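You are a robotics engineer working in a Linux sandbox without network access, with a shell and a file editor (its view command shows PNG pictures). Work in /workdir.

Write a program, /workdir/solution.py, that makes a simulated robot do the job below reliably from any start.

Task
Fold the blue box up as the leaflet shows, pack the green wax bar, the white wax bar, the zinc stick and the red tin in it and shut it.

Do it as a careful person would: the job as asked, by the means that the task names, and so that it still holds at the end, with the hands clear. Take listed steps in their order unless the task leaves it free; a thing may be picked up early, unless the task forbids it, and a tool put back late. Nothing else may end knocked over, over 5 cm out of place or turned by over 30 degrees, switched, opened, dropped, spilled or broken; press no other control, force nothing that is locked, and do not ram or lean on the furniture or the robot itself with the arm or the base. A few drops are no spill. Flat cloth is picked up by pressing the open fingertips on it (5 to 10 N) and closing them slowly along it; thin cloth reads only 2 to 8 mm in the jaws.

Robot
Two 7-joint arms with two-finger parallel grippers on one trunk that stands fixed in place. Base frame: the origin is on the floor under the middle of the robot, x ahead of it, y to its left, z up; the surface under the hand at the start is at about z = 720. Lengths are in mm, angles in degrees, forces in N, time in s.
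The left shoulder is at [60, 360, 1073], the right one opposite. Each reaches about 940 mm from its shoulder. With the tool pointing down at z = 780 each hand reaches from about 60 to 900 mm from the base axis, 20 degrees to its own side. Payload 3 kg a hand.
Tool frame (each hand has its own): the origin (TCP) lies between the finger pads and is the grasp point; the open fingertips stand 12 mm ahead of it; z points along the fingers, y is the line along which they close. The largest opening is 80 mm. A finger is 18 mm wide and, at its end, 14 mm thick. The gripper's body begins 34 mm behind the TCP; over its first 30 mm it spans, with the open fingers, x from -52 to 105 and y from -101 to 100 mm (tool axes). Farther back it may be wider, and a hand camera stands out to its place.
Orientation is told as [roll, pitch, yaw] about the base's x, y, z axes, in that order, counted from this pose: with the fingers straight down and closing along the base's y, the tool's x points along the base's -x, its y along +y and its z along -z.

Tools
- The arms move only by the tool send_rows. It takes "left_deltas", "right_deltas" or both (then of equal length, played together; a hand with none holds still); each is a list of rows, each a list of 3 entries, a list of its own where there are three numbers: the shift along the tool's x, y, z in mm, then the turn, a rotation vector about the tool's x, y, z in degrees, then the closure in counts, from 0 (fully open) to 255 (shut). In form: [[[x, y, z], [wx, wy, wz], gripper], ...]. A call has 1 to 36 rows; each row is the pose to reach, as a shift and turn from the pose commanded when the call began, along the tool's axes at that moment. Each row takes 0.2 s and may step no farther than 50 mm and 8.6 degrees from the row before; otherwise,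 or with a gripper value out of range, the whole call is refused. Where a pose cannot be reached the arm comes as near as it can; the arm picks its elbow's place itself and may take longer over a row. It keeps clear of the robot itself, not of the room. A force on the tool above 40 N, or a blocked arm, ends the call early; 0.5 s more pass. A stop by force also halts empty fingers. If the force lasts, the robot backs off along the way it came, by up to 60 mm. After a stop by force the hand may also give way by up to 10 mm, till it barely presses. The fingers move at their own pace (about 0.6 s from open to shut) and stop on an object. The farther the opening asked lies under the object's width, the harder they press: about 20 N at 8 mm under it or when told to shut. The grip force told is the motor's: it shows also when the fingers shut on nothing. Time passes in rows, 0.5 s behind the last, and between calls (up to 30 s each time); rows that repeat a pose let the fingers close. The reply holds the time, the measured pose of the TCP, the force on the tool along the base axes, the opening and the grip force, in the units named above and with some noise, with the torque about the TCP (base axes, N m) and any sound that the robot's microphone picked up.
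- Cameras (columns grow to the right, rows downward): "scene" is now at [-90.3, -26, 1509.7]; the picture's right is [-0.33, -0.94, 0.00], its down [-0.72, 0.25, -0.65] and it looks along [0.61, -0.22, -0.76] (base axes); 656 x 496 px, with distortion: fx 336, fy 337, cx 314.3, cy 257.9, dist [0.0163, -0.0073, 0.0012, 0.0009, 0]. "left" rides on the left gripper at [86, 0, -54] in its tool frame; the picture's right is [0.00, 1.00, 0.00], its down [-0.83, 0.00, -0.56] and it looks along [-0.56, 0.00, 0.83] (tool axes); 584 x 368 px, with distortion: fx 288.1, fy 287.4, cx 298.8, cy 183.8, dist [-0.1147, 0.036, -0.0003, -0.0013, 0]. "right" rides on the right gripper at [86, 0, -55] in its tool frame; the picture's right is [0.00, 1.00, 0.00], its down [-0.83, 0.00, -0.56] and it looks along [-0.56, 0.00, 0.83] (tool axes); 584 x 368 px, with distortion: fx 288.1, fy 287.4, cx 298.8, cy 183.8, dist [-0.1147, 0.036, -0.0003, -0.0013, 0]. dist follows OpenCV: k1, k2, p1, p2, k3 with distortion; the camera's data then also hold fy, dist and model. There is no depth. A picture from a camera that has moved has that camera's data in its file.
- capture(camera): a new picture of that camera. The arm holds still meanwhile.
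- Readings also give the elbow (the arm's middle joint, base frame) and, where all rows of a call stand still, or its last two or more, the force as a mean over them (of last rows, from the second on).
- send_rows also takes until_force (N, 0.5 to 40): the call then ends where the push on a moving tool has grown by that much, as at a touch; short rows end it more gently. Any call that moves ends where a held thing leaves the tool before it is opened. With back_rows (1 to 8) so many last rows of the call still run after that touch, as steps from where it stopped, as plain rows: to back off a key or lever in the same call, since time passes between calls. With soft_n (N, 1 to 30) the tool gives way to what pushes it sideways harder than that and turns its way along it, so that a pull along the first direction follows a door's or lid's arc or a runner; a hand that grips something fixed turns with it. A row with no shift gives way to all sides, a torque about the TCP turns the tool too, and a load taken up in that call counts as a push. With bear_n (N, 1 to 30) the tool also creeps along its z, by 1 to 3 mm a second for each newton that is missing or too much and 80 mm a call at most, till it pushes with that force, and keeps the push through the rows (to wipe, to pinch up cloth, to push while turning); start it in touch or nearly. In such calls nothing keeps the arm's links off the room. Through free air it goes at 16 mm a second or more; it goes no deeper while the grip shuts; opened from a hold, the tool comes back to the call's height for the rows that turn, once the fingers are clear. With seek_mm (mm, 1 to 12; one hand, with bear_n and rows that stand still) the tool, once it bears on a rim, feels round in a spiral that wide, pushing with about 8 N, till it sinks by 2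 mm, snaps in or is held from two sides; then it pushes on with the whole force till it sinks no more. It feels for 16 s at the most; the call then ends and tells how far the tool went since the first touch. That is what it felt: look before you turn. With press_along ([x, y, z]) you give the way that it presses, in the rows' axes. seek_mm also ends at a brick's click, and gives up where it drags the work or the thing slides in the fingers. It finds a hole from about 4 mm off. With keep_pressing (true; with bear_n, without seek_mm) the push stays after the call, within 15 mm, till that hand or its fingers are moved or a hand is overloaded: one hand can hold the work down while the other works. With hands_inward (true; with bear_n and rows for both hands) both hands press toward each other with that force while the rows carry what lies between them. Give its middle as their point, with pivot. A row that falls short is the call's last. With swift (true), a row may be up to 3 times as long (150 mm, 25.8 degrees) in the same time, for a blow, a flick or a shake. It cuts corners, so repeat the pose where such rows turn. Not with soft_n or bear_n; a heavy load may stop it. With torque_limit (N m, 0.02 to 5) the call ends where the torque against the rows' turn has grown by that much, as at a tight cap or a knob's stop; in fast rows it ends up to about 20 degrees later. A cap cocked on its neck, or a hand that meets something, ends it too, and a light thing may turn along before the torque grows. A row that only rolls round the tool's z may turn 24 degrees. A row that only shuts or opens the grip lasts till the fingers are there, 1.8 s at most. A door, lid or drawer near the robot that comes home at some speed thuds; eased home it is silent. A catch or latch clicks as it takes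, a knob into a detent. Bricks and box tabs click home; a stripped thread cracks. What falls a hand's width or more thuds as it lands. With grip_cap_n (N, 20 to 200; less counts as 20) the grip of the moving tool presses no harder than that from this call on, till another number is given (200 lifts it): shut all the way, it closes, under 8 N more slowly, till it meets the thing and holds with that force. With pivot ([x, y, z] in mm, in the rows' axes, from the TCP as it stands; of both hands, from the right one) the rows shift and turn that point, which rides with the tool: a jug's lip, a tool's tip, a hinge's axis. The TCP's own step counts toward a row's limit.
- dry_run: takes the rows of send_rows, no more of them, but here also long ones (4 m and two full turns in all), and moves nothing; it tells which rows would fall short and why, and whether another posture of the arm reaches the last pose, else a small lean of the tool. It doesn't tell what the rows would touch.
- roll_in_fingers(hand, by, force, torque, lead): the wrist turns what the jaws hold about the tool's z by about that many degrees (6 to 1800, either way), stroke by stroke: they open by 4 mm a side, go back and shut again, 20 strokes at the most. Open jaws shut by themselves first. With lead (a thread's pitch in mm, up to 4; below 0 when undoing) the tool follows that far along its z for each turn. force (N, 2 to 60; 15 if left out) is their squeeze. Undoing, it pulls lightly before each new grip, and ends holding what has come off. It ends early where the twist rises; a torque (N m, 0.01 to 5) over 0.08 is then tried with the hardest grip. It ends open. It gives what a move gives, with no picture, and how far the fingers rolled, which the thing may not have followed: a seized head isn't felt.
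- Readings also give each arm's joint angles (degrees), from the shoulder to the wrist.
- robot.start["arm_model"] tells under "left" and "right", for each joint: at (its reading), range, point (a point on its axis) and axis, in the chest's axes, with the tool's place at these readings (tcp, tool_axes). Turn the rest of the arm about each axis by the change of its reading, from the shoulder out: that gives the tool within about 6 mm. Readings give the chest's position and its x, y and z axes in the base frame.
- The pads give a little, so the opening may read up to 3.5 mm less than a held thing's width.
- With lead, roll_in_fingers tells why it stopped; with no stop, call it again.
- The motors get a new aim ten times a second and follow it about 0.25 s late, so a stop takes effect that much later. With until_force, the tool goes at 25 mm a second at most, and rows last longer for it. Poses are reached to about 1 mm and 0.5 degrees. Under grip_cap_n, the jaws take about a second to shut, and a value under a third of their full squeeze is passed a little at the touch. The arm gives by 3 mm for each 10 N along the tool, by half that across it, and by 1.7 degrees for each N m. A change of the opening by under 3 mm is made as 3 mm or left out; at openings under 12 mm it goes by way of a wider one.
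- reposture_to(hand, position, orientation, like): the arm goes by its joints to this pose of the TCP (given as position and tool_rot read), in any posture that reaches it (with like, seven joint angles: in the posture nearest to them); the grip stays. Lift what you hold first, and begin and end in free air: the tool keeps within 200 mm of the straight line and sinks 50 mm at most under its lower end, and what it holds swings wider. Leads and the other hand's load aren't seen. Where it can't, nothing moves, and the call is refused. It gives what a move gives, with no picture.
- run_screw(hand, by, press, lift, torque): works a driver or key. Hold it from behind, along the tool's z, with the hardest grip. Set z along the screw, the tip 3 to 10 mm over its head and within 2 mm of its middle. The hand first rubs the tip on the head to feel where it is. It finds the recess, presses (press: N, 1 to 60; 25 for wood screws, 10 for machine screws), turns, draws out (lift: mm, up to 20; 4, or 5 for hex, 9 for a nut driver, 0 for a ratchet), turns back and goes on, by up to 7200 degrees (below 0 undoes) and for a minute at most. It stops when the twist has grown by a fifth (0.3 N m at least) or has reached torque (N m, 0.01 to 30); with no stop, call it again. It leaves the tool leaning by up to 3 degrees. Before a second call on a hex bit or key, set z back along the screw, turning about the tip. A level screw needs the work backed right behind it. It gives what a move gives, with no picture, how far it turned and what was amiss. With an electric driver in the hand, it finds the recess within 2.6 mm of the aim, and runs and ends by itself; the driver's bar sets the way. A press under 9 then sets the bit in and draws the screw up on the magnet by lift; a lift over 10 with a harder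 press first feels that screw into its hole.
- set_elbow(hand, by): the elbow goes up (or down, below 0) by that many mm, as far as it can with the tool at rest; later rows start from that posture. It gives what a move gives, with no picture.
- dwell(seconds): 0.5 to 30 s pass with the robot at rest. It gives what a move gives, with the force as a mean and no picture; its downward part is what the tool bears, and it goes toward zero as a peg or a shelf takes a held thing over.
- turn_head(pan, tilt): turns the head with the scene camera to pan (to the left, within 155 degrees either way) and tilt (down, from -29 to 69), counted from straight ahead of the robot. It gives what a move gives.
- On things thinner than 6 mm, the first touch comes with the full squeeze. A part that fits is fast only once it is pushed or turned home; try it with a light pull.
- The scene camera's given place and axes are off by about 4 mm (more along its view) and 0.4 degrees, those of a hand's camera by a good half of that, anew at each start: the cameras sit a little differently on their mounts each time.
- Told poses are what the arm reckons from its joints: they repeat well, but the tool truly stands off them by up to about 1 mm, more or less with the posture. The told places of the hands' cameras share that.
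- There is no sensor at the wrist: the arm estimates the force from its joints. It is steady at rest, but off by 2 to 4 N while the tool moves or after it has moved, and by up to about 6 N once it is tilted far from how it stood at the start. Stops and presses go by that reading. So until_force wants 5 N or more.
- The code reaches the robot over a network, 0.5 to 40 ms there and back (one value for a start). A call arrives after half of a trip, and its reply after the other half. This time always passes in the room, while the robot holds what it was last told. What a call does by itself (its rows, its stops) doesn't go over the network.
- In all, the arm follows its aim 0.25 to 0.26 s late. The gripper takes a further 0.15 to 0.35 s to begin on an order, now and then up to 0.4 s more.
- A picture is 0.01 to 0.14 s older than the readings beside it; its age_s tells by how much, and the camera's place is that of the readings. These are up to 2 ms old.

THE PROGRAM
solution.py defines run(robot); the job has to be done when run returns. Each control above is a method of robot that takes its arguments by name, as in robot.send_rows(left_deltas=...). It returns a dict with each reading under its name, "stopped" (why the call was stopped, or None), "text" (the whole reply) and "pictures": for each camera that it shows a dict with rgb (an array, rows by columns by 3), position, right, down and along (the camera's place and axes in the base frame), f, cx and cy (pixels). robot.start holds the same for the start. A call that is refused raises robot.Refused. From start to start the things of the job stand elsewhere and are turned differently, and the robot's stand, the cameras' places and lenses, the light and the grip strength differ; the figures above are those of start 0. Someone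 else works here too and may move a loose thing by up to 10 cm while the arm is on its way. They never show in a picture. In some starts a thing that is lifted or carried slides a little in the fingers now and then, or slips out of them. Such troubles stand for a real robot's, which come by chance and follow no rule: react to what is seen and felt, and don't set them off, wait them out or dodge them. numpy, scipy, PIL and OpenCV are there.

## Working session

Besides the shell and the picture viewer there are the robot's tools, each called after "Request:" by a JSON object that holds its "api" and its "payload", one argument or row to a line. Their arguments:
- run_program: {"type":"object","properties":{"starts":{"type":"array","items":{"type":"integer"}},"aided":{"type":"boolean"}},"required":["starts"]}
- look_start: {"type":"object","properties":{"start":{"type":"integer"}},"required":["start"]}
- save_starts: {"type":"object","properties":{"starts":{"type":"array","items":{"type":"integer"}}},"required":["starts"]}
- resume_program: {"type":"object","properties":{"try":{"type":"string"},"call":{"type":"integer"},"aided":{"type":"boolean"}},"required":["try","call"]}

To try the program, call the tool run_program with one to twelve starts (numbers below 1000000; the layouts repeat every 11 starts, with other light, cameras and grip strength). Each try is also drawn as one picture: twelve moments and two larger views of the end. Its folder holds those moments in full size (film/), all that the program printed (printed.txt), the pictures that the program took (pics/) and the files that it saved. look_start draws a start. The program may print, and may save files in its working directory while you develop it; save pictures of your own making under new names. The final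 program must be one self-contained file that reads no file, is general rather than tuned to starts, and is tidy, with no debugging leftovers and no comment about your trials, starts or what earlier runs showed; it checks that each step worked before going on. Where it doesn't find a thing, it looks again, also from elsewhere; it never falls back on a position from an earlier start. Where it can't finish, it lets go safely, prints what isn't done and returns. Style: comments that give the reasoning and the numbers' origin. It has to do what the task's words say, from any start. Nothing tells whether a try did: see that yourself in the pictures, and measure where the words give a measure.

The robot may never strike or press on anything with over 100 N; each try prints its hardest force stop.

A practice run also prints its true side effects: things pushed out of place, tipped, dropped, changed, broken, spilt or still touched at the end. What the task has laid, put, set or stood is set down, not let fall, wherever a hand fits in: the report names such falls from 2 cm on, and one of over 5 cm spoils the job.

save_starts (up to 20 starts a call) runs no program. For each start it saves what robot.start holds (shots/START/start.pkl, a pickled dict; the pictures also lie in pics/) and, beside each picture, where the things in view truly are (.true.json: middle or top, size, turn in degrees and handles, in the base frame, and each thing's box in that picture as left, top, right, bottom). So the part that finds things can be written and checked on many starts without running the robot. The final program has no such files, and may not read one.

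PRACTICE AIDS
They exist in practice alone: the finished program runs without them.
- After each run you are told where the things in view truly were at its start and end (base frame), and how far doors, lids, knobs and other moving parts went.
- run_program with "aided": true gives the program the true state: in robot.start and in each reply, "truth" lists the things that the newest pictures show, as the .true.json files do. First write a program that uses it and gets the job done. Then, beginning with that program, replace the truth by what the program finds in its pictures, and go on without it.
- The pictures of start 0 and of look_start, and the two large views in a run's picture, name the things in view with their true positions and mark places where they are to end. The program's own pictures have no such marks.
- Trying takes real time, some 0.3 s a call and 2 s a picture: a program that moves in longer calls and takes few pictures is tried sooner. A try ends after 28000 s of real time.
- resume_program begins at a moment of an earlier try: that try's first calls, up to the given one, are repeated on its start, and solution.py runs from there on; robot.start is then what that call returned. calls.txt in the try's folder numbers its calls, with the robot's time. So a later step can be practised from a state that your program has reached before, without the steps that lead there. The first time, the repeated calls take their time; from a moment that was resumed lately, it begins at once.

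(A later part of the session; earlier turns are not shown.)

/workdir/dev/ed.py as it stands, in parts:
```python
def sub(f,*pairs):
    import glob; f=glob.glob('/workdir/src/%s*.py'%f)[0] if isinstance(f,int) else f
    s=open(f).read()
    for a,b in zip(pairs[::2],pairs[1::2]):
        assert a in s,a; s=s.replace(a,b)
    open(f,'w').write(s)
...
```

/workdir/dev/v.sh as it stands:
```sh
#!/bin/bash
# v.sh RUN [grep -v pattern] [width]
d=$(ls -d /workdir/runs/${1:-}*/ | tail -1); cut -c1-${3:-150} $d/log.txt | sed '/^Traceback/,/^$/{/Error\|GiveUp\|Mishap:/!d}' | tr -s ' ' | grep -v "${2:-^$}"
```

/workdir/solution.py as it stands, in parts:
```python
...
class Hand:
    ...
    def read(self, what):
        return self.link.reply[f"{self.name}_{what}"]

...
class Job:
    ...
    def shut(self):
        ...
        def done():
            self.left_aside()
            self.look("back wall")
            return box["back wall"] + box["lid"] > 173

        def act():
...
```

```bash
cd /workdir && cat src/4_plan.py src/5_fold.py; cat dev/build.py; cat dev/x.sh
```

```text
# ---------------------------------------------------------------- room on the table

def hidden_by_arms(picture, link):
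    """The cells that the arms may hide, each link taken as 120 mm in radius."""
    rays = GRID - picture.eye
    rays /= norm(rays)[..., None]
    hidden = np.zeros(GRID.shape[:2], bool)
    for hand in (link.left, link.right):
        shoulder, elbow, tool = [*SHOULDER[hand.name], 1073], hand.read("elbow"), hand.pose()[0]
        for point in (*np.linspace(shoulder, elbow, 5), *np.linspace(elbow, tool + 300 * Z, 6),
                      *np.linspace(tool + 300 * Z, tool, 5)):
            sight = point - picture.eye
            hidden |= rays @ sight > np.sqrt(max(0, sight @ sight - 120 ** 2))
    return hidden


def depth_in(region):
    """A map of how far each cell lies inside that region; negative outside."""
    return CELL * (distance_transform_edt(region) - distance_transform_edt(~region))


def cores(region, radius):
    """The parts of a region that a disc of that radius fits in."""
    return depth_in(depth_in(region) > radius) > -radius


def lookup(chart, points):
    cells = (np.asarray(points)[..., :2] - CORNER) / CELL
    return map_coordinates(chart, np.moveaxis(cells, -1, 0), order=1, mode="nearest")


def placed(points, poses):
    """Box-frame points (x, y) as they lie for each box pose (x, y, yaw)."""
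    x, y, yaw = np.moveaxis(np.asarray(poses, float)[..., None], -2, 0)
    u, v = np.transpose(points)
    return np.stack([x + u * cos(yaw) - v * sin(yaw), y + u * sin(yaw) + v * cos(yaw)], axis=-1)


def lattice(*ranges):
    axes = np.meshgrid(*(np.arange(low, high + 1.0, step) for low, high, step in ranges))
    return np.stack(axes, axis=-1).reshape(-1, len(ranges))


def short_of(value, wanted):
    return np.maximum(0, wanted - value)


BLANK = np.vstack([lattice((-130, 130, 20), (-116, 220, 24)),
                   lattice((-85, 85, 17), (-155, 266, 21))])

# The panels in the order of work, with points that the hand needs 45 mm of room around.
# At a station the lid points to the robot's right, so the box's left is its far side, where
# the gripper's body reaches toward the leaflet, and its right is near the shoulder.
WORK = {"left side": [(-217, 45)], "right side": [(153, 45)],
        "right front ear": [(0, -90)], "left front ear": [(-145, -90), (-95, -180)],
        "front wall": [(-20, -230)], "left back ear": [(-145, 90)], "right back ear": [(120, 95)],
        "right lid wing": [(140, 163)], "left lid wing": [(-205, 163)],
        "lid flap": [(0, 340)], "back wall": [(110, 140)]}


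class Table:
    """Maps of the distance to the table's edge and to all that must stay untouched."""

    def __init__(self, picture, hidden, box):
        rgb = cv2.GaussianBlur(picture.rgb, (0, 0), 1)
        light = np.log(rgb.mean(2))
        grey = (picture.sample(rgb.min(2) / rgb.max(2), GRID) > 0.86) & ~hidden
        step = picture.sample(cv2.morphologyEx(light, cv2.MORPH_GRADIENT, np.ones((3, 3))), GRID)
        light = picture.sample(light, GRID)
        # Bare table is grey and evenly lit, and it comes in large patches.
        patches = label(cores(grey & (abs(light) < 0.5) & (step < 0.045), 9))[0]
        sizes = np.bincount(patches.ravel(), minlength=2)[1:]
        bare = np.isin(patches, 1 + np.flatnonzero(sizes > 0.12 * sizes.max()))
        if bare.sum() * CELL ** 2 < 400 ** 2:
            raise Mishap("the table does not show")
        # It goes on into the shadows at the foot of things.
        gap, nearest = distance_transform_edt(~bare, return_indices=True)
        bare |= grey & (gap * CELL < 30) & (light < light[tuple(nearest)] + 0.03)
        floor = (picture.sample(rgb[..., 0] / rgb[..., 2], GRID) > 1.4) & ~hidden
        self.edge = self.rectangle(GRID[bare][::7], GRID[floor][::7])
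        on_blank = depth_in(stamp([p for p, _ in box.sheets()], bare.shape, CORNER) > 0) > -12
        self.clutter = (self.edge > 15) & ~bare & ~hidden & ~on_blank
        # For now only what is far larger than the things; the 25 gives it back its corners.
        self.room = depth_in(~cores(self.clutter, 70)) - 25
        self.clutter &= (patches == 0) | (self.room < 0)

    @staticmethod
    def rectangle(inner, outer):
        """The depth in the rectangle about the inner points that takes in fewest outer ones."""
        def depth(points, yaw):
            axes = rot(Z, yaw)[:, :2]
            low, high = np.percentile(inner @ axes, [0.1, 99.9], axis=0)
            return np.minimum(points @ axes - low, high - points @ axes).min(-1)

        yaw = min(np.arange(-45, 45, 0.5), key=lambda yaw: (depth(outer, yaw) > -15).sum())
        return depth(GRID, yaw)

    def set_apart(self, things):
        """Once the things are found, all other clutter counts as an obstacle."""
        for thing in things:
            self.clutter &= (norm(GRID - thing.place) > thing.radius + 30) | (self.room < -35)
        self.room = depth_in(~cores(self.clutter, 18))

    def lack(self, poses, name):
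        """By how many mm box poses (x, y, yaw) fall short for the work on that panel.

        Upright, a hand reaches some 780 mm from its shoulder. Nearer than 335 mm its
        elbow is at the limit, and the arm swings about to get there.
        """
        far = placed([(-110, -105), (-66, -49), (0, 0)], poses) - SHOULDER["left"]
        near = placed([*WORK[name], (0, 100), (0, 200)], poses) - SHOULDER["right"]
        return norm(np.stack([
            short_of(755, norm(far).max(-1)), short_of(norm(near).min(-1), 350),
            short_of(lookup(self.room, placed(WORK[name], poses)).min(-1), 45),
            short_of(lookup(self.room, placed(BLANK[BLANK[:, 0] < -120], poses)).min(-1), 25),
            short_of(lookup(self.edge, placed([(92, -110), (92, 236)], poses)).min(-1), 25)], -1))

    def choose_stations(self):
        """The box pose for each panel: one for all, unless the leaflet leaves too little room."""
        poses = lattice((380, 660, 5), (-290, -130, 10), (176, 194, 3))
        lacks = {name: self.lack(poses, name) for name in WORK}
        awkward = (0.3 * norm(poses - [540, -205, 191])
                   + 2 * sum(np.minimum(lack, 20) for lack in lacks.values()))
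        stations, chosen = {}, None
        for name, lack in lacks.items():
            if chosen is None or lack[chosen] > lack.min() + 8:
                chosen = (2 * lack ** 2 + awkward).argmin()
            stations[name] = poses[chosen]
        return stations

    def choose_route(self, start, station):
        """Box poses from start to station, by way of the halfway pose that keeps clearest."""
        end = np.array([*station[:2], start[2] + wrap(station[2] - start[2])])
        halfway = (start + end) / 2 + lattice((-80, 80, 20), (-160, 80, 20), (-40, 40, 20))
        routes = np.concatenate([np.linspace(start, halfway, 10),
                                 np.linspace(halfway, end, 10)[1:]]).swapaxes(0, 1)
        room = lookup(self.room, placed(BLANK, routes)).min(2)
        edge = lookup(self.edge, placed([(0, -20), (0, 150)], routes)).min(2)
        # No more is asked on the way than its two ends have.
        cost = sum(short_of(gap, np.linspace(*np.minimum(gap[0, [0, -1]], wanted), 19)) ** 2
                   for gap, wanted in ((room, 35), (edge, 70))).sum(1)
        return routes[(cost + (np.diff(routes, axis=1) ** 2).sum((1, 2)) / 100).argmin()]

    def choose_parking(self, thing, others, route, stations):
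        """A place for that thing, clear of the others, the route and the stations to come.

        By the last station it should lie before the box's front, so that it can be
        carried in low, not over the lid. None means that it lies well where it is.
        """
        spots = np.vstack([thing.place, GRID[::3, ::3][self.edge[::3, ::3] > 20]])
        last = stations["back wall"]
        x, y, _ = ((spots - [*last[:2], TABLE]) @ rot(Z, last[2])).T
        hands = np.vstack([BLANK, lattice((-160, 160, 20), (-125, 295, 20))])
        used = [*placed(BLANK, route), *placed(hands, list(stations.values()))]
        if "front wall" in stations:  # the fingers need a lane to roll it up
            used.append(placed(lattice((-15, 15, 15), (-270, -150, 20)), stations["front wall"]))
        lacks = [short_of(KDTree(np.vstack(used)).query(spots[:, :2])[0], thing.radius + 25),
                 3 * short_of(lookup(self.edge, spots), thing.size[0] / 2 + 22),
                 short_of(lookup(self.room, spots), 90),
                 short_of(735, norm(spots[:, :2] - SHOULDER["right"])),
                 *(short_of(norm(spots - other.place), other.radius + 62) for other in others),
                 (y > -60) * (18 if len(stations) > 1 else 35)]
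        lack = norm(np.transpose(lacks))
        if lack[0] < lack.min() + 12:
            return None
        awkward = 0.1 * np.hypot(x, y) + 0.7 * short_of(lookup(self.room, spots), 150)
        return spots[(lack ** 2 + awkward).argmin()]

    def choose_way(self, start, end):
        """Points to carry a thing along: over the table and wide of the obstacles."""
        halfway = (start + end) / 2 + lattice((-150, 150, 25), (-50, 50, 50), (0, 0, 1))
        ways = np.concatenate([np.linspace(start, halfway, 7),
                               np.linspace(halfway, end, 7)[1:]]).swapaxes(0, 1)
        cost = (short_of(lookup(self.room, ways), 75) ** 2
                + short_of(lookup(self.edge, ways), 35) ** 2).sum(1)
        return ways[(cost + 20 * norm(np.diff(ways, axis=1)).sum(1)).argmin()]


# ---------------------------------------------------------------- bending the card

def start_fold(hand, box, name, along, camera_side, extra=0.0):
    """Bend a flat panel to 40 degrees, so that it rests at about 20 and a finger gets under it.

    The inner finger pins the neighbouring panel to the table. The outer finger's pad
    bites the free edge, and the hand rocks about the inner fingertip. The jaws get a
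    single order and follow like a spring; a second one would jolt the wedged edge.
    Tells whether the edge stayed on the pad.
    """
    panel, press = PANELS[name], 26  # with less, the 20 N bite drags the inner finger
    out, width = box.axes @ panel.out, panel.width + extra
    axis, R = np.cross(out, Z), upright(camera_side)
    pivot = box.at(*(panel.hinge + along)[:2], CARD) + (panel.width - 75 - FINGER) * out
    offset = np.zeros(3)  # the command's lead over the true pose: it makes the forces

    def pose(jaw, tilt, outward=0.0, up=0.0, lead=0.0):
        # The fingertip's rounded corner lets the hand sink as it tilts.
        p = pivot + offset + outward * out + (up - 1.5 * ramp(tilt, 0, 8)) * Z
        return p + rot(axis, tilt) @ ((FINGER + jaw / 2) * out + TIP * Z), rot(axis, tilt + lead) @ R

    def correction(down, inward=0.0):
        return GIVE * (hand.force() - down * Z - inward * out)

    # The outer fingertip comes down beside the edge and skims up to it, 1.2 mm over the table.
    skim = (75 + FINGER) * sin(3) + 1.2 - CARD
    hand.fly(*pose(75, -3, 7), 75)
    hand.move(*pose(75, -3, 7, skim + 5), hold=3)
    hand.tare()
    way = [pose(75, -3, 7, skim), pose(75, -3, -2, skim), pose(75, -1.6, -2, -1.5)]
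    offset -= 2 * out + 6 * Z
    hand.path([*way, pose(75, -0.6)], step=2.5, turn=0.7, hold=2)
    for _ in range(3):
        offset += correction(press + 2)
        hand.move(*pose(75, -0.6), step=3, hold=2)
        if norm(correction(press + 2)) < 1.2:
            break
    if hand.point(TIP * Z)[2] > TABLE + CARD + 4:
        raise Mishap("the fingers did not come down on flat card")
    hand.move(*pose(74, -0.6), 63, hold=1, grip_cap_n=20)
    note(hand, "bite")  # DEV
    offset += 0.6 * correction(press, 3)
    to_crease = hand.read("gripper_width") + 1.2 + FINGER - width  # the pad gives 1.2
    for angles in np.array_split(np.linspace(2, 40, 18), 3):
        way = []
        for angle in angles:
            # The pad's end rolls from the cut edge's middle to its lower corner.
            edge = np.array([to_crease + width * cos(angle) + CARD / 2 * sin(angle),
                             width * sin(angle) - CARD / 2 * (cos(angle) + ramp(angle, 17, 0))])
            jaw, tilt = norm(edge) - FINGER, bearing(edge)
            # The wrist yields by some 2 degrees to the off-centre push.
            way.append(pose(jaw, tilt, lead=1 + 1.3 * ramp(angle, 0, 15)))
        hand.path(way, hold=2)
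        offset += 0.8 * correction(press - 1, 3)
    hand.dwell(5.5)
    held = hand.read("gripper_force") > 2.5
    note(hand, "lifted %d" % held)  # DEV
    # Jaws that move under the full press jolt the arm; with none, they shoot the blank away.
    offset[2] *= 0.4
    hand.move(*pose(jaw, tilt, lead=1.5), step=3, hold=1)
    hand.move(*pose(jaw + 2, tilt, lead=1.5), hand.read("gripper_width") + 3, hold=2)
    offset[2] = 0
    hand.path([pose(jaw + 2, tilt, up=2), pose(jaw + 2, tilt, 8, 5)], step=4)
    hand.rise(100)
    return held


def push_over(hand, box, name, along, camera_side, final):
    """Sweep a started panel over to that angle with the back of the shut fingers.

    The other hand holds the blank. It takes about 5 N, and up to 18 N for a side
    wall whose ears come down on their neighbours.
    """
    panel = PANELS[name]
    out, width, hinge = box.axes @ panel.out, panel.width, box.at(*panel.hinge + along)
    # Leaning out eases the start; under the flap it would lift the lid instead.
    leans = [3, 3, 3, 0] if name == "lid flap" else [9, 13, 13, 0]

    def pose(angle, gap=0):
        lean = np.interp(angle, [15, 35, 60, 84], leans)
        if angle <= 80:  # the finger's back bears on the panel's edge
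            outward = width * cos(angle) - 1 - 2 * ramp(angle, 80, 60)  # the arm gives
            up = max(lean / 2 - 0.5, width * sin(angle) - min(12, angle / 4))
        else:  # its corner bears on the panel's face
            lever = width - np.interp(angle, [95, 130], [13, 8])
            outward = lever * cos(angle) + 0.5 * sin(angle)
            up = lever * sin(angle) - CARD / 2 * cos(angle)
        turn = rot(np.cross(Z, out), lean)
        corner = hinge + (outward + gap) * out + up * Z
        return corner + turn @ (FINGER * out + TIP * Z), turn @ upright(camera_side)

    start = 65 if box[name] > 70 else 15
    p, R = pose(start, 9)
    hand.move(np.array([*p[:2], TABLE + 100]), R)
    hand.move(p, hold=1)
    hand.tare()
    for part in np.array_split(np.linspace(start, final, int((final - start) / 6)), 5):
        hand.path([pose(angle) for angle in part], step=5, hold=1)
        note(hand, "push%.0f" % part[-1])  # DEV
        if hand.force() @ out > 20:
            raise Mishap(f"the {name} does not give way")
    goal, normal = hand.p, out * sin(final) - Z * cos(final)
    for _ in range(6):
        short = (hand.pose()[0] - goal) @ normal
        if short < 0.5:
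            break
        spare = 26 - hand.force() @ normal
        hand.move(hand.p - min(1.15 * short, 0.33 * spare) * normal, hold=7)
    hand.dwell(SET_TIME)
    note(hand, "over %.1f" % short)  # DEV
    back = np.linspace(final, 0.5 * final, 7)
    hand.path([*map(pose, back[1:]), pose(back[-1], 7)], step=10)
    hand.rise(100)


def fold_ear(hand, box, side, end):
    """Swing an ear in about its upright crease with shut fingers; the blank is held."""
    ex, ey, _ = box.axes.T
    across, along = -SIDES[side] * ex, ey if end == "front" else -ey
    foot = box.at(0, 0, CARD / 2) - HALF_X * across - 66.5 * along
    # The wrist leans outward where the arm's reach allows, so that only the fingertip touches.
    lean = np.interp(norm(foot[:2] - SHOULDER[hand.name]), [345, 380, 750, 785], [2, 10, 10, 2])

    def pose(angle, gap=0):
        # A low push spares the side wall at first; a high one later keeps the ear's
        # tip from dipping into the floor's slot.
        height = np.interp(angle, [20, 55, 95, 130], [16, 22, 29, 26])
        turn = rot(np.cross(across, Z), lean * ramp(angle, 130, 70))
        # The finger's corners that can meet the ear: it widens from 15 mm above its end.
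        flare = FINGER + 0.65 * max(0, 23 - height)
        corners = np.array([turn @ (x * across + (up - TIP) * Z) + half * along
                            for x in (-9, 9)
                            for half, up in ((FINGER, 0), (FINGER, 15), (flare, 38 - height))])
        corners += (height + TIP - CARD / 2) * Z
        give = np.interp(angle, [0, 30, 90, 140], [6, 2, 6, 10])  # the side wall's own lean
        inward = across * cos(give) + Z * sin(give)
        ear = -cos(angle) * along + sin(angle) * inward
        normal = -sin(angle) * along - cos(angle) * inward
        contact = np.average(corners, axis=0, weights=np.exp(-corners @ normal / 2))
        wanted = [35 - contact @ ear, CARD / 2 + gap - min(corners @ normal), 0]
        p = foot + np.linalg.solve([ear, normal, Z], wanted) + (height + TIP - CARD / 2) * Z
        return p, turn @ upright(ex)

    hand.fly(*pose(-35, 7), 0)
    hand.move(*pose(-35, 7))
    for angles in (range(-30, 46, 15), range(60, 101, 10), np.linspace(110, 153, 4)):
        hand.path([pose(angle) for angle in angles], step=8, hold=1)
    hand.dwell(SET_TIME)
    note(hand, "ear")  # DEV
    hand.path([pose(angle) for angle in range(138, 60, -15)], step=10)
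    hand.rise(70)
    if end == "front":
        # A crease sticks within some 3 degrees. A slanting tap on the ear's top pulls the
        # side wall upright, so that the ear lies low enough for the wall to roll over it.
        base = foot - 8 * along + (TIP - CARD / 2) * Z
        hand.move(base + 17 * across + 58 * Z, upright(ex))
        hand.path([(base + x * across + z * Z,) for x, z in ((17, 48), (22, 43), (30, 37))],
                  step=6, hold=1)
        hand.move(base + 26 * across + 44 * Z)
    hand.rise(100)


def roll_front_wall(hand, holder, box):
    """Raise the front wall and roll the inner wall over the ears until its tabs sit home.

    Poses are told by the outer finger's pad end: how far it lies inside and above the
    front crease, with the hand's tilt and the jaw.
    """
    ex, ey, _ = box.axes.T

    def pose(inside, up, tilt, jaw, order=None):
        turn = rot(ex, tilt)
        p = box.at(0, inside - HALF_Y, up + CARD / 2) + turn @ (TIP * Z + jaw / 2 * ey)
        return p, turn @ upright(ex), jaw if order is None else order

    def on_arc(radius, angle, tilt, jaw=0, shift=0.0):
        """The same, told by where the inner finger's back corner lies about the crease."""
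        return pose(shift - radius * cos(angle) - (jaw + FINGER) * cos(tilt),
                    radius * sin(angle) - (jaw + FINGER) * sin(tilt), tilt, jaw)

    def go(*way, hold=1, **options):
        hand.path(way, step=6, turn=4, hold=hold, **options)
        note(hand, "roll")  # DEV

    # A wall that has sprung back from an earlier roll is already curled.
    curled = box["inner wall"] > 42
    holder.hold_down(box.at(0, 135 if curled else 45, CARD), ey, 16, 50)
    first = pose(-42, 24, 30, 50) if curled else on_arc(92, 1.6, 4)
    hand.fly(*first)
    hand.move(*first, hold=1)
    hand.tare()
    if curled:
        go(pose(-22, 28, 37, 50), pose(0, 30, 37, 50))
        go(pose(0, 30, 33, 42), pose(0, 30, 25, 35), hold=2)
        keys = [(0, 29, 14, 35), (0, 26, 5, 32)]
    else:
        # The edge holds on the finger's back only if it is pressed with about 7 N.
        shift = 0.0
        for _ in range(4):
            go(on_arc(81, 1.8, 4, shift=shift), hold=2)
            push = -hand.force() @ ey
            if 4 < push < 11:
                break
            shift += 0.33 * (7 - push)
        go(*(on_arc(*k, shift=shift) for k in ((79.5, 6, 11), (78, 12, 19), (75, 22, 28))))
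        go(on_arc(72, 35, 35), on_arc(70, 50, 37))
        go(on_arc(68, 65, 37), on_arc(67, 80, 37), on_arc(66, 92, 37))
        # The ears stop the front wall. The outer finger drops behind it, and the inner
        # one curls the rest over.
        go(*(on_arc(66, 92, 37, jaw) for jaw in (7, 14, 21, 28, 35)), hold=2)
        go(on_arc(66, 110, 37, 35))
        go(pose(-9, 31, 33, 35))
        go(pose(-6, 30, 25, 35))
        holder.rise(90)
        holder.move(holder.p + 100 * ey + 40 * Z)
        keys = [(-5, 29, 14, 35), (-4, 26, 5, 32)]
    for key in (*keys, (-1, 21, 0, 32), (-1, 15, 0, 32), (-1, 8, 0, 32)):
        go(pose(*key), hold=2, grip_cap_n=60)
        if hand.force()[2] > 27:
            raise Mishap("the inner wall jams on its way down")
    # The tabs slide along the floor. They would jam there if the inner pad did not rise a little.
    go(pose(-1, 10, 1, 28, 24), pose(-1, 10, 2, 24), hold=3)
    go(pose(-1, 10.5, 4, 21, 17), pose(-1, 11, 6, 17), hold=3)
    go(pose(-1, 11, 5, 13, 4), hold=0)
    # Rocking the hand forward walks them to the slots, and rocking it back rubs them in.
    for _ in range(5):
        go(pose(-1, 11, 4, 10, 4), hold=4)
        go(pose(-1.5, 10, 0, 10, 4), pose(-2.5, 8, -4, 10, 4), pose(-3.5, 6, -8, 10, 4), hold=4)
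        if "click" in hand.link.reply["text"]:
            break
        go(pose(-3, 9, -5, 10, 4), hold=2)
    go(pose(-2, 9, -2, 10, 4))
    go(pose(-2, 9, -2, 10, 60), hold=6)
    hand.rise(110)


def raise_back_wall(hand, box):
    """Swing the lid and the back wall up by the near wing; the tray is held."""
    ex, ey, _ = box.axes.T
    grip = leaning(-ey, -42)  # halves the swing between leaning back and leaning forward

    def pose(wall, lid, back=0, jaw=None):
        turn = rot(ex, wall + lid)
        crease = box.at(0, HALF_Y, CARD / 2) + WALL * rot(ex, wall) @ ey
        return crease + turn @ (87 * ex + 98 * ey + 22 * Z - back * grip[:, 2]), turn @ grip, jaw

    now = box["back wall"], box["lid"]
    hand.fly(*pose(*now, 30, 24))
    hand.move(*pose(*now, 30))
    hand.move(*pose(*now), step=10)
    hand.move(*pose(*now, 0, 0), hold=5, grip_cap_n=30)
    way = [(wall, 0) for wall in range(int(now[0]) + 6, 43, 6)]
    way += [(50, -3), (58, -6), (66, -9), (74, -11), (82, -12), (90, -12)]
    hand.path([pose(*key) for key in way], step=20, hold=1)
    hand.dwell(SET_TIME)
    note(hand, "raised")  # DEV
    hand.path([pose(80, -9), pose(70, -5), pose(60, -2), pose(52, 0)], step=20, hold=1)
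    hand.move(*pose(52, 0, 0, 24), hold=4)
    hand.move(*pose(52, 0, 80))


def shut_lid(hand, helper, box):
    """Push the lid over while the helper backs the front wall and then tucks the flap in."""
    ex, ey, _ = box.axes.T

    def helping(y, z, lean):
        R = leaning(-ey, lean)
        return box.at(22, y, z) - R @ [-9, 0, TIP], R, 80

    def pushing(slope, behind=False):
        """The open hand with the lid at that slope: 0 is flat open, 180 shut."""
        lid = max(7 * ramp(slope, 37, 77), slope - 90)
        tilt = np.interp(slope, [164, 180], [30, 16])
        turn, ahead = rot(ex, slope), rot(ex, -tilt) @ -ey
        edge = (box.at(-22, HALF_Y, CARD / 2) + WALL * rot(ex, slope - lid) @ ey
                + turn @ (LID * ey - CARD / 2 * Z))
        if behind:  # the rear finger backs the back wall against the helper's push
            tip = edge - (LID + (80 * cos(tilt) - 2) / cos(slope)) * turn @ ey
        elif slope > 180 - tilt:  # the front fingertip presses on the lid
            tip = edge - 60 * turn @ ey
        else:  # the front finger's back pushes the lid
            overlap = np.interp(slope, [60, 100, 150], [14, 18, 46])
            tip = edge - overlap * rot(ex, max(slope, 90 - tilt)) @ ey - FINGER * ahead
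        R = rot(ex, -tilt) @ upright(ex)
        return tip - 40 * ahead - TIP * R[:, 2], R, 80

    helper.fly(*helping(-86, 37, 36))
    helper.move(*helping(-86, 37, 36))
    helper.move(*helping(-70, 37, 36), step=5)
    # The lid may have sagged to 28 degrees; the hand comes down well behind that.
    p, R, jaw = pushing(28)
    hand.fly(p + 25 * ey, R, jaw, height=290)
    hand.move(p + 25 * ey)
    for part in np.array_split(np.linspace(28, 163.5, 20), 5):
        hand.path([pushing(slope) for slope in part], step=15, hold=1, until_force=15)
        note(hand, "shut%.0f" % part[-1])  # DEV
    hand.move(*pushing(163.5, behind=True), step=3, hold=1)
    # The flap's tip now hangs just over the front wall.
    helper.path([helping(-88, 40, 36), helping(-84, 49, 15), helping(-76, 49, 15)], step=8)
    helper.path([helping(-70, 47.5, 15), helping(-63, 45, 15), helping(-56, 44.5, 15)],
                step=2, hold=2)
    note(helper, "tuck")  # DEV
    hand.path([pushing(slope, behind=True) for slope in (165, 167, 169, 171)], step=3, hold=2)
    note(hand, "171")  # DEV
    helper.path([helping(-80, 46, 15), helping(-110, 50, 30)], step=8)
    hand.path([pushing(slope, behind=True) for slope in (174, 177, 180.5)], step=3, hold=2)
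    hand.dwell(SET_TIME + 2)
    note(hand, "180")  # DEV
    hand.move(hand.p + 15 * Z + 3 * ey, step=3)
    hand.move(hand.p + 100 * Z + 60 * ey, step=15)


"""build.py final | build.py [stop=N] [from=RUN:CALL] [extra=file]"""
import sys,glob,base64,py_compile,os
os.chdir('/workdir'); o=dict(a.split('=') for a in sys.argv[1:] if '=' in a)
s=''.join(open(f).read() for f in sorted(glob.glob('src/[0-9]*.py')))
if 'final' in sys.argv: s=''.join(l for l in s.splitlines(True) if not l.rstrip().endswith('# DEV'))
else:
    st=None
    if 'from' in o:
        r,c=o['from'].split(':'); d=glob.glob('runs/%s*'%r)[0]; st=[base64.b64encode(open(d+'/'+f,'rb').read()) for f in('c%03d.pkl'%int(c),'table.z')]; print(d)
    s+=open('dev/dbg.py').read()+'STOP=%s\nSTATE=%r\n'%(o.get('stop',0),st)+(open(o['extra']).read() if 'extra' in o else '')
open('solution.py','w').write(s); py_compile.compile('solution.py',doraise=True); print(len(s.splitlines()),'lines')
#!/bin/bash
# x.sh RUN : the trouble and the outcomes only
/workdir/dev/v.sh "$1" 'roll \| push\|shut[0-9]\|bite\|a[01].[0-9][0-9] | $\|^grip\|^set\| ear [0-9]\|^#####\|lifted 1\|wall top\|force changed\|out of the way t\|packed t\| tuck \| 171 \|left): the held'"${2:+\\|$2}" 260 | sed 's/ out of reach, approached as far as the arm can//; s/ at its end (1 is at the shoulder)//; s/the box to where both arms reach it/tow/; s/ rolled over and locked//' | grep -v '^\(green\|white\|zinc\|red\)[^E]*$' | cut -c1-170
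cd /workdir; python3 - "$1" <<'P'
import sys,glob; sys.path.insert(0,'dev'); from calls import calls
C=calls(sorted(glob.glob('runs/%s*'%sys.argv[1]))[-1][5:]); last=None
for n in sorted(C):
    for t in C[n][2].get('truth') or []:
        if t['name']=='leaflet' and (t['centre'],t['yaw'])!=last: last and print('LEAFLET',n,last,t['centre']); last=t['centre'],t['yaw']
P
```

```bash
cd /workdir && cat dev/ed.py && python3 - <<'P'
exec(open('dev/ed.py').read())
sub(6,'''            return box["back wall"] + box["lid"] > 173
''','''            # Shut is 180; the pale band along the lid's edge makes it read up to 7 less.
            return box["back wall"] + box["lid"] > 169
''')
P
python3 dev/build.py final && awk 'length>100{print FILENAME": "FNR": "length}' solution.py; python3 dev/build.py; cat dev/dbg.py
```

```text
def sub(f,*pairs):
    import glob; f=glob.glob('/workdir/src/%s*.py'%f)[0] if isinstance(f,int) else f
    s=open(f).read()
    for a,b in zip(pairs[::2],pairs[1::2]):
        assert a in s,a; s=s.replace(a,b)
    open(f,'w').write(s)
def span(f,a,b,new):
    import glob; f=glob.glob('/workdir/src/%s*.py'%f)[0] if isinstance(f,int) else f
    s=open(f).read(); i=s.index(a); j=s.index(b,i) if b else len(s); open(f,'w').write(s[:i]+new+s[j:])
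1581 lines
solution.py: 463: 101
solution.py: 757: 101
solution.py: 1258: 103
solution.py: 1285: 101
solution.py: 1316: 102
1681 lines

# ---- DEV ONLY
import pickle, time, traceback, zlib, base64
_log=open('log.txt','w',buffering=1)
np.set_printoptions(precision=1,suppress=True,linewidth=200)
_calls=open('calls.pkl','wb')
def log(*a): print(*a,file=_log)
def truth(rep): return {t['name'].replace('blue box ',''):t for t in rep.get('truth') or []}
class _D: n=0; T={}; job=None; steps=None; shot={}
_N=['left side','right side','left front ear','right front ear','front wall','wall top','inner wall','left back ear','right back ear','back wall','lid','left lid wing','right lid wing','lid flap']
_A=[' S','/',' FE','/',' F','/','/',' BE','/',' B','/',' W','/',' fl']
def _ang(g): return re.sub(r' [A-Za-z]+[-0?/]+(?= |$)','',''.join(a+('%.0f'%g(n) if g(n) is not None else '?') for a,n in zip(_A,_N)))
def _tr(T=None):
    if T is None:
        T=_D.T; b=T.get('blue box'); s=''
        if b:
            p=np.array([*b['centre'][:2],b['yaw'],b.get('tilt',0)])
            if abs(p-_D.shot.get('p',0)).max()>1.5: _D.shot['p']=p; s='[%d %d %d]'%tuple(p[:3])+(' tilt%d'%p[3] if p[3]>1 else '')
        for n,a in zip(_N,_S):
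            if n in T and abs(T[n]['now']-_D.shot.get(n,0))>2: _D.shot[n]=T[n]['now']; s+=' %s%.0f'%(a,T[n]['now'])
        return s
    b=T.get('blue box'); return (b and '[%d %d %d]'%(*b['centre'][:2],b['yaw'])+(' tilt%d'%b['tilt'] if b.get('tilt',0)>1 else '') or '')+_ang(lambda n:T[n]['now'] if n in T else None)
_S='Sl Sr FEl FEr F T I BEl BEr B L Wl Wr fl'.split()
class Spy:
    def __init__(s,r): s.r=r; s.start=r.start; s.Refused=r.Refused
    def __getattr__(s,k):
        def f(**kw):
            _D.n+=1; rep=getattr(s.r,k)(**kw); _D.T=truth(rep); pickle.dump((_D.n,k,kw,{a:b for a,b in rep.items() if a!='pictures'}),_calls); _calls.flush()
            x=' | '.join(l for l in rep['text'].split('\n') if l and not l.startswith(('time','left_','right_','chest','head','left joints','right joints','stops so far')))
            x=re.sub(r'stopped in |; the commanded pose[^|]*| hand| on the tool| by as much as was asked| .the readings are from after the stop.','',x)
            if x and k!='capture': log('   !',_D.n,x[:150])
            return rep
        return f
def keep(rep,cam,tag,job):
    pic=dict(rep['pictures'][cam]); pic['rgb']=cv2.imencode('.png',np.asarray(pic['rgb'],np.uint8))[1]
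    pickle.dump(dict(pic=pic,truth=truth(rep),state=dict(job.box.state),bias=job.right.R@job.bias),open('d%03d_%s.pkl'%(_D.n,tag),'wb'))
    if job.stations is not None: checkpoint(job,None)
def report(job,pic):
    b=job.box; T=_D.T; t=T.get('blue box'); s=''
    for n,a in zip(_N,_S):
        if abs(b[n]-_D.shot.get('e'+n,0))>3: _D.shot['e'+n]=b[n]; s+=' %s%.0f'%(a,b[n])
    e=t and np.array([b['x']-t['centre'][0],b['y']-t['centre'][1],wrap(b['yaw']-t['yaw'])])
    log('look',_D.n,'a%.2f'%b.agreement(pic)+(' [%.0f %.0f %.0f]'%(b['x'],b['y'],wrap(b['yaw'])) if not t else ' ERR%s'%e if abs(e).max()>2 else '')+s,'|',_tr())
def report_thing(t):
    r=_D.T.get(t.name); b=_D.job.box; e=r and np.array([*(t.place[:2]-r['centre'][:2]),wrap(t.yaw-r['yaw'])*(not t.round)])
    log(t.name[:5],_D.n,'%.2f'%t.score,'(%.0f %.0f)'%tuple(((t.place-b.at(0,0))@b.axes)[:2]),*(('ERR',e) if r and abs(e).max()>2.2 else ()))
def where(m): return ' < '.join(f.name for f in traceback.extract_tb(m.__traceback__)[::-1] if f.name not in('until','path','move','act','<lambda>'))
def note(h,tag):
    b=_D.job.box; log('   ',tag,_D.n,h.name[0],'%.0f %.0f %.0f F %.0f %.0f %.0f w%.0f'%(*((h.pose()[0]-b.at(0,0))@b.axes),*(h.force()@b.axes),h.read('gripper_width')),_tr())
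def checkpoint(job,steps):
    if steps is not None:
        _D.steps=len(steps); log('#####',steps[0][0],'call',_D.n,'t%.0f'%job.link.reply['time'])
        if len(steps)<=STOP: raise GiveUp('dev stop')
    if job.stations is None: return
    if not hasattr(_D,'tab'): _D.tab=1; open('table.z','wb').write(zlib.compress(pickle.dumps([np.int16(np.clip(m,-400,400)) for m in(job.table.edge,job.table.room)])))
    pickle.dump(dict(n=_D.n,steps=_D.steps,box=job.box.state,things=[(t.place,t.yaw) for t in job.things],packed=[job.things.index(t) for t in job.packed],bias=job.bias,station=job.stations,
        hands=[(h.p,h.R,h.jaw) for h in(job.left,job.right)],reply={k:v for k,v in job.link.reply.items() if k not in('pictures','truth')}),open('c%03d.pkl'%_D.n,'wb'))
def spy(robot):
    r=Spy(robot)
    if STATE: r.start=pickle.loads(base64.b64decode(STATE[0]))['reply']
    return r
def resume(job,steps):
    _D.job=job
    if not STATE: return steps
    s=pickle.loads(base64.b64decode(STATE[0])); _D.n=s['n']; job.box.state=s['box']; job.bias=s['bias']; job.stations=s['station']; job.packed=[job.things[i] for i in s['packed']]
    job.table=Table.__new__(Table); job.table.edge,job.table.room=[m.astype(float) for m in pickle.loads(zlib.decompress(base64.b64decode(STATE[1])))]
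    for t,v in zip(job.things,s['things']): t.place,t.yaw=v
    for h,v in zip((job.left,job.right),s['hands']): h.p,h.R,h.jaw=v
    return steps[-s['steps']:]
```

Request:
{"api": "run_program", "payload": {
  "starts": [206,208],
  "aided": true
}}

```text
start 206: the program ran to its end; ended at 147 s after 77 calls; force stops 1, the hardest at 40 N; side effects: none; picture: runs/104_start206/film.png
truly, at the start (base frame, mm): blue box middle [637.0, -303.0, 721.0], turned -91.0 degrees; green wax bar middle [463.0, -51.0, 732.0], turned 23.0 degrees; blue box inside top [639.0, -303.0, 723.0], turned -91.0 degrees; white wax bar middle [595.0, -18.0, 732.0], turned -58.0 degrees; zinc stick middle [639.0, -587.0, 733.0], turned 74.0 degrees; red tin middle [644.0, -488.0, 731.0], turned 134.0 degrees; leaflet middle [820.0, 121.0, 853.0], turned -78.0 degrees; blue box left side middle [640.0, -192.0, 721.0], turned to 0.0 degrees (shut 90.0, open 0.0); blue box left back ear middle [728.0, -194.0, 721.0], turned to 0.0 degrees (shut 90.0, open 0.0); blue box left front ear middle [550.0, -191.0, 721.0], turned to 0.0 degrees (shut 90.0, open 0.0); blue box inner wall middle [503.0, -301.0, 721.0], turned to 0.0 degrees (shut 90.0, open 0.0); blue box right front ear middle [545.0, -412.0, 721.0], turned to 0.0 degrees (shut 90.0, open 0.0); blue box wall top middle [526.0, -301.0, 721.0], turned to -0.0 degrees (shut 90.0, open 0.0); blue box left lid wing middle [814.0, -206.0, 721.0], turned to 0.0 degrees (shut 90.0, open 0.0); blue box front wall middle [548.0, -302.0, 721.0], turned to -0.0 degrees (shut 90.0, open 0.0); blue box back wall middle [726.0, -305.0, 721.0], turned to -0.0 degrees (shut 90.0, open 0.0)
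truly, at the end (base frame, mm): blue box middle [637.0, -303.0, 721.0], turned -91.0 degrees; green wax bar middle [402.0, 10.0, 732.0], turned 32.0 degrees; blue box inside top [639.0, -303.0, 723.0], turned -91.0 degrees; white wax bar middle [573.0, 47.0, 732.0], turned -52.0 degrees; zinc stick middle [502.0, 127.0, 733.0], turned 173.0 degrees; red tin middle [402.0, 119.0, 731.0], turned -159.0 degrees; blue box left front ear middle [550.0, -191.0, 721.0], turned to 0.0 degrees (shut 90.0, open 0.0); leaflet middle [820.0, 121.0, 853.0], turned -78.0 degrees
truly, parts that move: blue box left side turns from 90 (shut) to 0 (open) degrees: 0 at the start, 0 to 0 on the way, 0 at the end; blue box left back ear turns from 90 (shut) to 0 (open) degrees: 0 at the start, 0 to 0 on the way, 0 at the end; blue box left front ear turns from 90 (shut) to 0 (open) degrees: 0 at the start, 0 to 0 on the way, 0 at the end; blue box inner wall turns from 90 (shut) to 0 (open) degrees: 0 at the start, 0 to 0 on the way, 0 at the end; blue box right front ear turns from 90 (shut) to 0 (open) degrees: 0 at the start, 0 to 0 on the way, 0 at the end; blue box wall top turns from 90 (shut) to 0 (open) degrees: -0 at the start, -0 to -0 on the way, -0 at the end; blue box left lid wing turns from 90 (shut) to 0 (open) degrees: 0 at the start, 0 to 0 on the way, 0 at the end; blue box front wall turns from 90 (shut) to 0 (open) degrees: -0 at the start, -0 to -0 on the way, -0 at the end
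Stopped: stopped (right hand): the force on the tool passed its limit at 40 N (the readings are from after the stop); the commanded pose is now the measured one. Not done: raise the sides; fold the front ears in; roll the front wall over; fold the back ears in; fold the wings, the flap and the back wall; pack the four things; shut the lid.

start 208: the program ran to its end; ended at 1344 s after 692 calls; force stops 0; side effects: none; picture: runs/104_start208/film.png
truly, at the start (base frame, mm): blue box middle [713.0, -192.0, 721.0], turned 91.0 degrees; green wax bar middle [488.0, 2.0, 732.0], turned 103.0 degrees; blue box inside top [711.0, -192.0, 723.0], turned 91.0 degrees; white wax bar middle [650.0, 38.0, 732.0], turned 30.0 degrees; zinc stick middle [650.0, -586.0, 733.0], turned 127.0 degrees; red tin middle [799.0, -470.0, 731.0], turned 125.0 degrees; blue box right lid wing middle [537.0, -92.0, 721.0], turned to 0.0 degrees (shut 90.0, open 0.0); blue box left lid wing middle [539.0, -295.0, 721.0], turned to 0.0 degrees (shut 90.0, open 0.0); blue box right back ear middle [624.0, -82.0, 721.0], turned to 0.0 degrees (shut 90.0, open 0.0); blue box left back ear middle [626.0, -304.0, 721.0], turned to 0.0 degrees (shut 90.0, open 0.0); blue box lid flap middle [461.0, -194.0, 721.0], turned to 0.0 degrees (shut 90.0, open 0.0); blue box lid middle [541.0, -194.0, 721.0], turned to 0.0 degrees (shut 90.0, open 0.0); blue box right side middle [712.0, -81.0, 721.0], turned to 0.0 degrees (shut 90.0, open 0.0); blue box back wall middle [624.0, -193.0, 721.0], turned to -0.0 degrees (shut 90.0, open 0.0); blue box left side middle [714.0, -303.0, 721.0], turned to 0.0 degrees (shut 90.0, open 0.0)
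truly, at the end (base frame, mm): blue box middle [559.0, -200.0, 721.0], turned -169.0 degrees; green wax bar middle [611.0, -180.0, 735.0], turned 101.0 degrees; blue box inside top [559.0, -202.0, 723.0], turned -169.0 degrees; white wax bar middle [501.0, -202.0, 735.0], turned 101.0 degrees; red tin middle [554.0, -190.0, 734.0], turned 157.0 degrees; blue box lid middle [560.0, -207.0, 760.0], turned to 93.4 degrees (shut 90.0, open 0.0); blue box left back ear middle [640.0, -251.0, 741.0], turned to 89.2 degrees (shut 90.0, open 0.0); blue box back wall middle [573.0, -269.0, 741.0], turned to 86.7 degrees (shut 90.0, open 0.0); blue box left lid wing middle [644.0, -188.0, 746.0], turned to 93.1 degrees (shut 90.0, open 0.0); blue box left side middle [648.0, -182.0, 741.0], turned to 89.5 degrees (shut 90.0, open 0.0); blue box wall top middle [545.0, -135.0, 761.0], turned to 87.7 degrees (shut 90.0, open 0.0); blue box lid flap middle [547.0, -143.0, 745.0], turned to 85.8 degrees (shut 90.0, open 0.0); blue box right back ear middle [504.0, -279.0, 741.0], turned to 89.2 degrees (shut 90.0, open 0.0); blue box inner wall middle [546.0, -139.0, 742.0], turned to 91.2 degrees (shut 90.0, open 0.0); blue box left front ear middle [612.0, -122.0, 741.0], turned to 89.5 degrees (shut 90.0, open 0.0); blue box right lid wing middle [474.0, -222.0, 746.0], turned to 89.8 degrees (shut 90.0, open 0.0)
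truly, parts that move: blue box right lid wing turns from 90 (shut) to 0 (open) degrees: 0 at the start, 0 to 153.2 on the way, 89.8 at the end; blue box left lid wing turns from 90 (shut) to 0 (open) degrees: 0 at the start, 0 to 157.6 on the way, 93.1 at the end; blue box right back ear turns from 90 (shut) to 0 (open) degrees: 0 at the start, -27.8 to 156.3 on the way, 89.2 at the end; blue box left back ear turns from 90 (shut) to 0 (open) degrees: 0 at the start, -45.6 to 158.1 on the way, 89.2 at the end; blue box lid flap turns from 90 (shut) to 0 (open) degrees: 0 at the start, 0 to 101.6 on the way, 85.8 at the end; blue box lid turns from 90 (shut) to 0 (open) degrees: 0 at the start, -0.4 to 93.4 on the way, 93.4 at the end; blue box right side turns from 90 (shut) to 0 (open) degrees: 0 at the start, 0 to 147.5 on the way, 89 at the end; blue box back wall turns from 90 (shut) to 0 (open) degrees: -0 at the start, -0.5 to 90.8 on the way, 86.7 at the end
The box is folded, packed and shut.
```

```bash
cd /workdir; tail -40 runs/104_start206/log.txt | cut -c1-220; tail -5 runs/104_start206/calls.txt | cut -c1-250; echo; dev/x.sh 104_start208 'folded up t'
```

```text
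   ! 34 row 9 (right): the force changed
set white wax bar short -0.1 47.0
white 40 0.57 (-350 -71)
zinc  42 0.63 (283 6)
== the zinc stick out of the way t74
grip 26.2 19.1
set zinc stick short -0.3 26.2
zinc  57 0.63 (-428 -144)
red t 59 0.38 (184 10)
== the red tin out of the way t111
grip 46.4 18.0
   ! 68 row 9 (right): the force changed
set red tin short 0.3 46.4
red t 74 0.39 (-418 -244)
   ! 77 stopped (right): the force passed its limit at 40 N
Traceback (most recent call last):
  File "solution.py", line 1601, in run
    steps[0][1]()
    ~~~~~~~~~~~^^
  File "solution.py", line 1440, in raise_sides
    self.fold(f"{side} side", 45 * Y, 152, 85, -100)
    ~~~~~~~~~^^^^^^^^^^^^^^^^^^^^^^^^^^^^^^^^^^^^^^^
  File "solution.py", line 1435, in fold
    self.until(f"the {name} folded up", done, act, tries=12)
    ~~~~~~~~~~^^^^^^^^^^^^^^^^^^^^^^^^^^^^^^^^^^^^^^^^^^^^^^
  File "solution.py", line 1072, in until
    while not done():
              ~~~~^^
  File "solution.py", line 1415, in done
    self.look(name, *ears)
    ~~~~~~~~~^^^^^^^^^^^^^
  File "solution.py", line 1148, in look
    picture = self.photograph(middle, self.easier(middle, box.axes[:, 0]))
  File "solution.py", line 1128, in photograph
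    self.right.fly(p, R, 80)
    ~~~~~~~~~~~~~~^^^^^^^^^^
  File "solution.py", line 232, in fly
    raise Mishap(self.link.reply["stopped"])
<run_path>.Mishap: stopped (right hand): the force on the tool passed its limit at 40 N (the readings are from after the stop); the commanded pose is now the measured one

72 138.6 s send_rows
73 141.3 s reposture_to
74 141.3 s capture
75 146.0 s send_rows
76 147.0 s reposture_to

station [[555.0, -200.0, 191.0]] bias [-0.1 1.5 -4.1] head error [-2.2 2.9 0. ]
look 60 a0.93 | [713 -192 91]
== tow t113
 towed 68 r 1 -65 16 F -3 2 13 w76 [562 -198 -167]
 lifted 0 86 r -82 45 26 F 1 -0 24 w63 Sl18
look 94 a0.90 Sl14 BEl-4 | 
 lifted 0 106 r -84 46 27 F -6 1 24 w63 Sl48
look 114 a0.91 Sl25 | [554 -201 -167] Sl25
 over -0.1 133 r -77 45 28 F -5 1 11 w0 Sl153 FEl-45 BEl-46
look 143 a0.94 Sl91 FEl-22 BEl-22 | Sl90 FEl-20 BEl-21
look 145 a0.96 BEr-5 | 
look 165 a0.92 Sr23 BEr-1 | Sr21
 over 0.4 182 r 79 44 28 F 10 -3 9 w0 Sr148 FEr-27 BEr-28
look 192 a1.00 Sr87 FEr-12 BEr-13 | Sr87 BEr-12
== the front ears folded in t380
look 232 a0.99 FEl89 FEr86 | Sl90 Sr87 FEl89 FEr85
== the front wall t458
look 255 a0.97 I19 | [556 -200 -166]
== the front wall t506
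 ! 292 heard: click, click
look 300 a1.00 F86 T85 I96 | 
== the front wall t581
== the back ears folded in t604
look 348 a0.98 BEl97 BEr96 | BEl93 BEr92
look 350 a0.98 Wr-3 | 
 lifted 0 361 r 74 160 23 F 3 1 24 w63 Wr8
look 369 a0.98 Wr5 | 
 lifted 0 381 r 74 160 23 F 5 -0 23 w64 Wr48
look 389 a0.98 Wr18 | [556 -200 -165]
 over -0.0 405 r 80 160 23 F 5 -1 3 w0 
look 415 a0.97 Wr92 | 
 lifted 0 428 r -72 163 23 F -2 1 24 w63 Wl14
look 436 a0.97 Wl9 | [555 -201 -165]
 lifted 0 447 r -75 163 24 F -8 0 25 w63 Wl47
look 455 a0.98 Wl17 | [551 -201 -165] Wl24
 over -0.4 473 r -79 163 23 F 1 2 6 w0 Wl158
look 483 a0.98 Wl96 | Wl94
look 485 a1.00 fl5 | 
look 504 a0.99 fl15 | [548 -198 -165] fl17
== tow t994
 towed 510 r -92 0 44 F 1 -1 0 w2 [555 -199 -169]
look 515 a0.98 fl25 | 
 over 0.2 532 r -0 246 32 F -1 6 1 w0 fl102
look 542 a1.00 fl59 | fl59
== the back wall raised t1069
 raised 557 r 87 68 141 F 1 3 0 w3 L2
look 566 a0.99 B37 | B37 L-0
look 585 a0.98 | [558 -200 -169]
== the lid shut t1285
 180 686 r -22 36 42 F -0 0 1 w80 [559 -200 -169] L93 fl86
look 692 a0.75 F90 B87 L88 | BEr89
```

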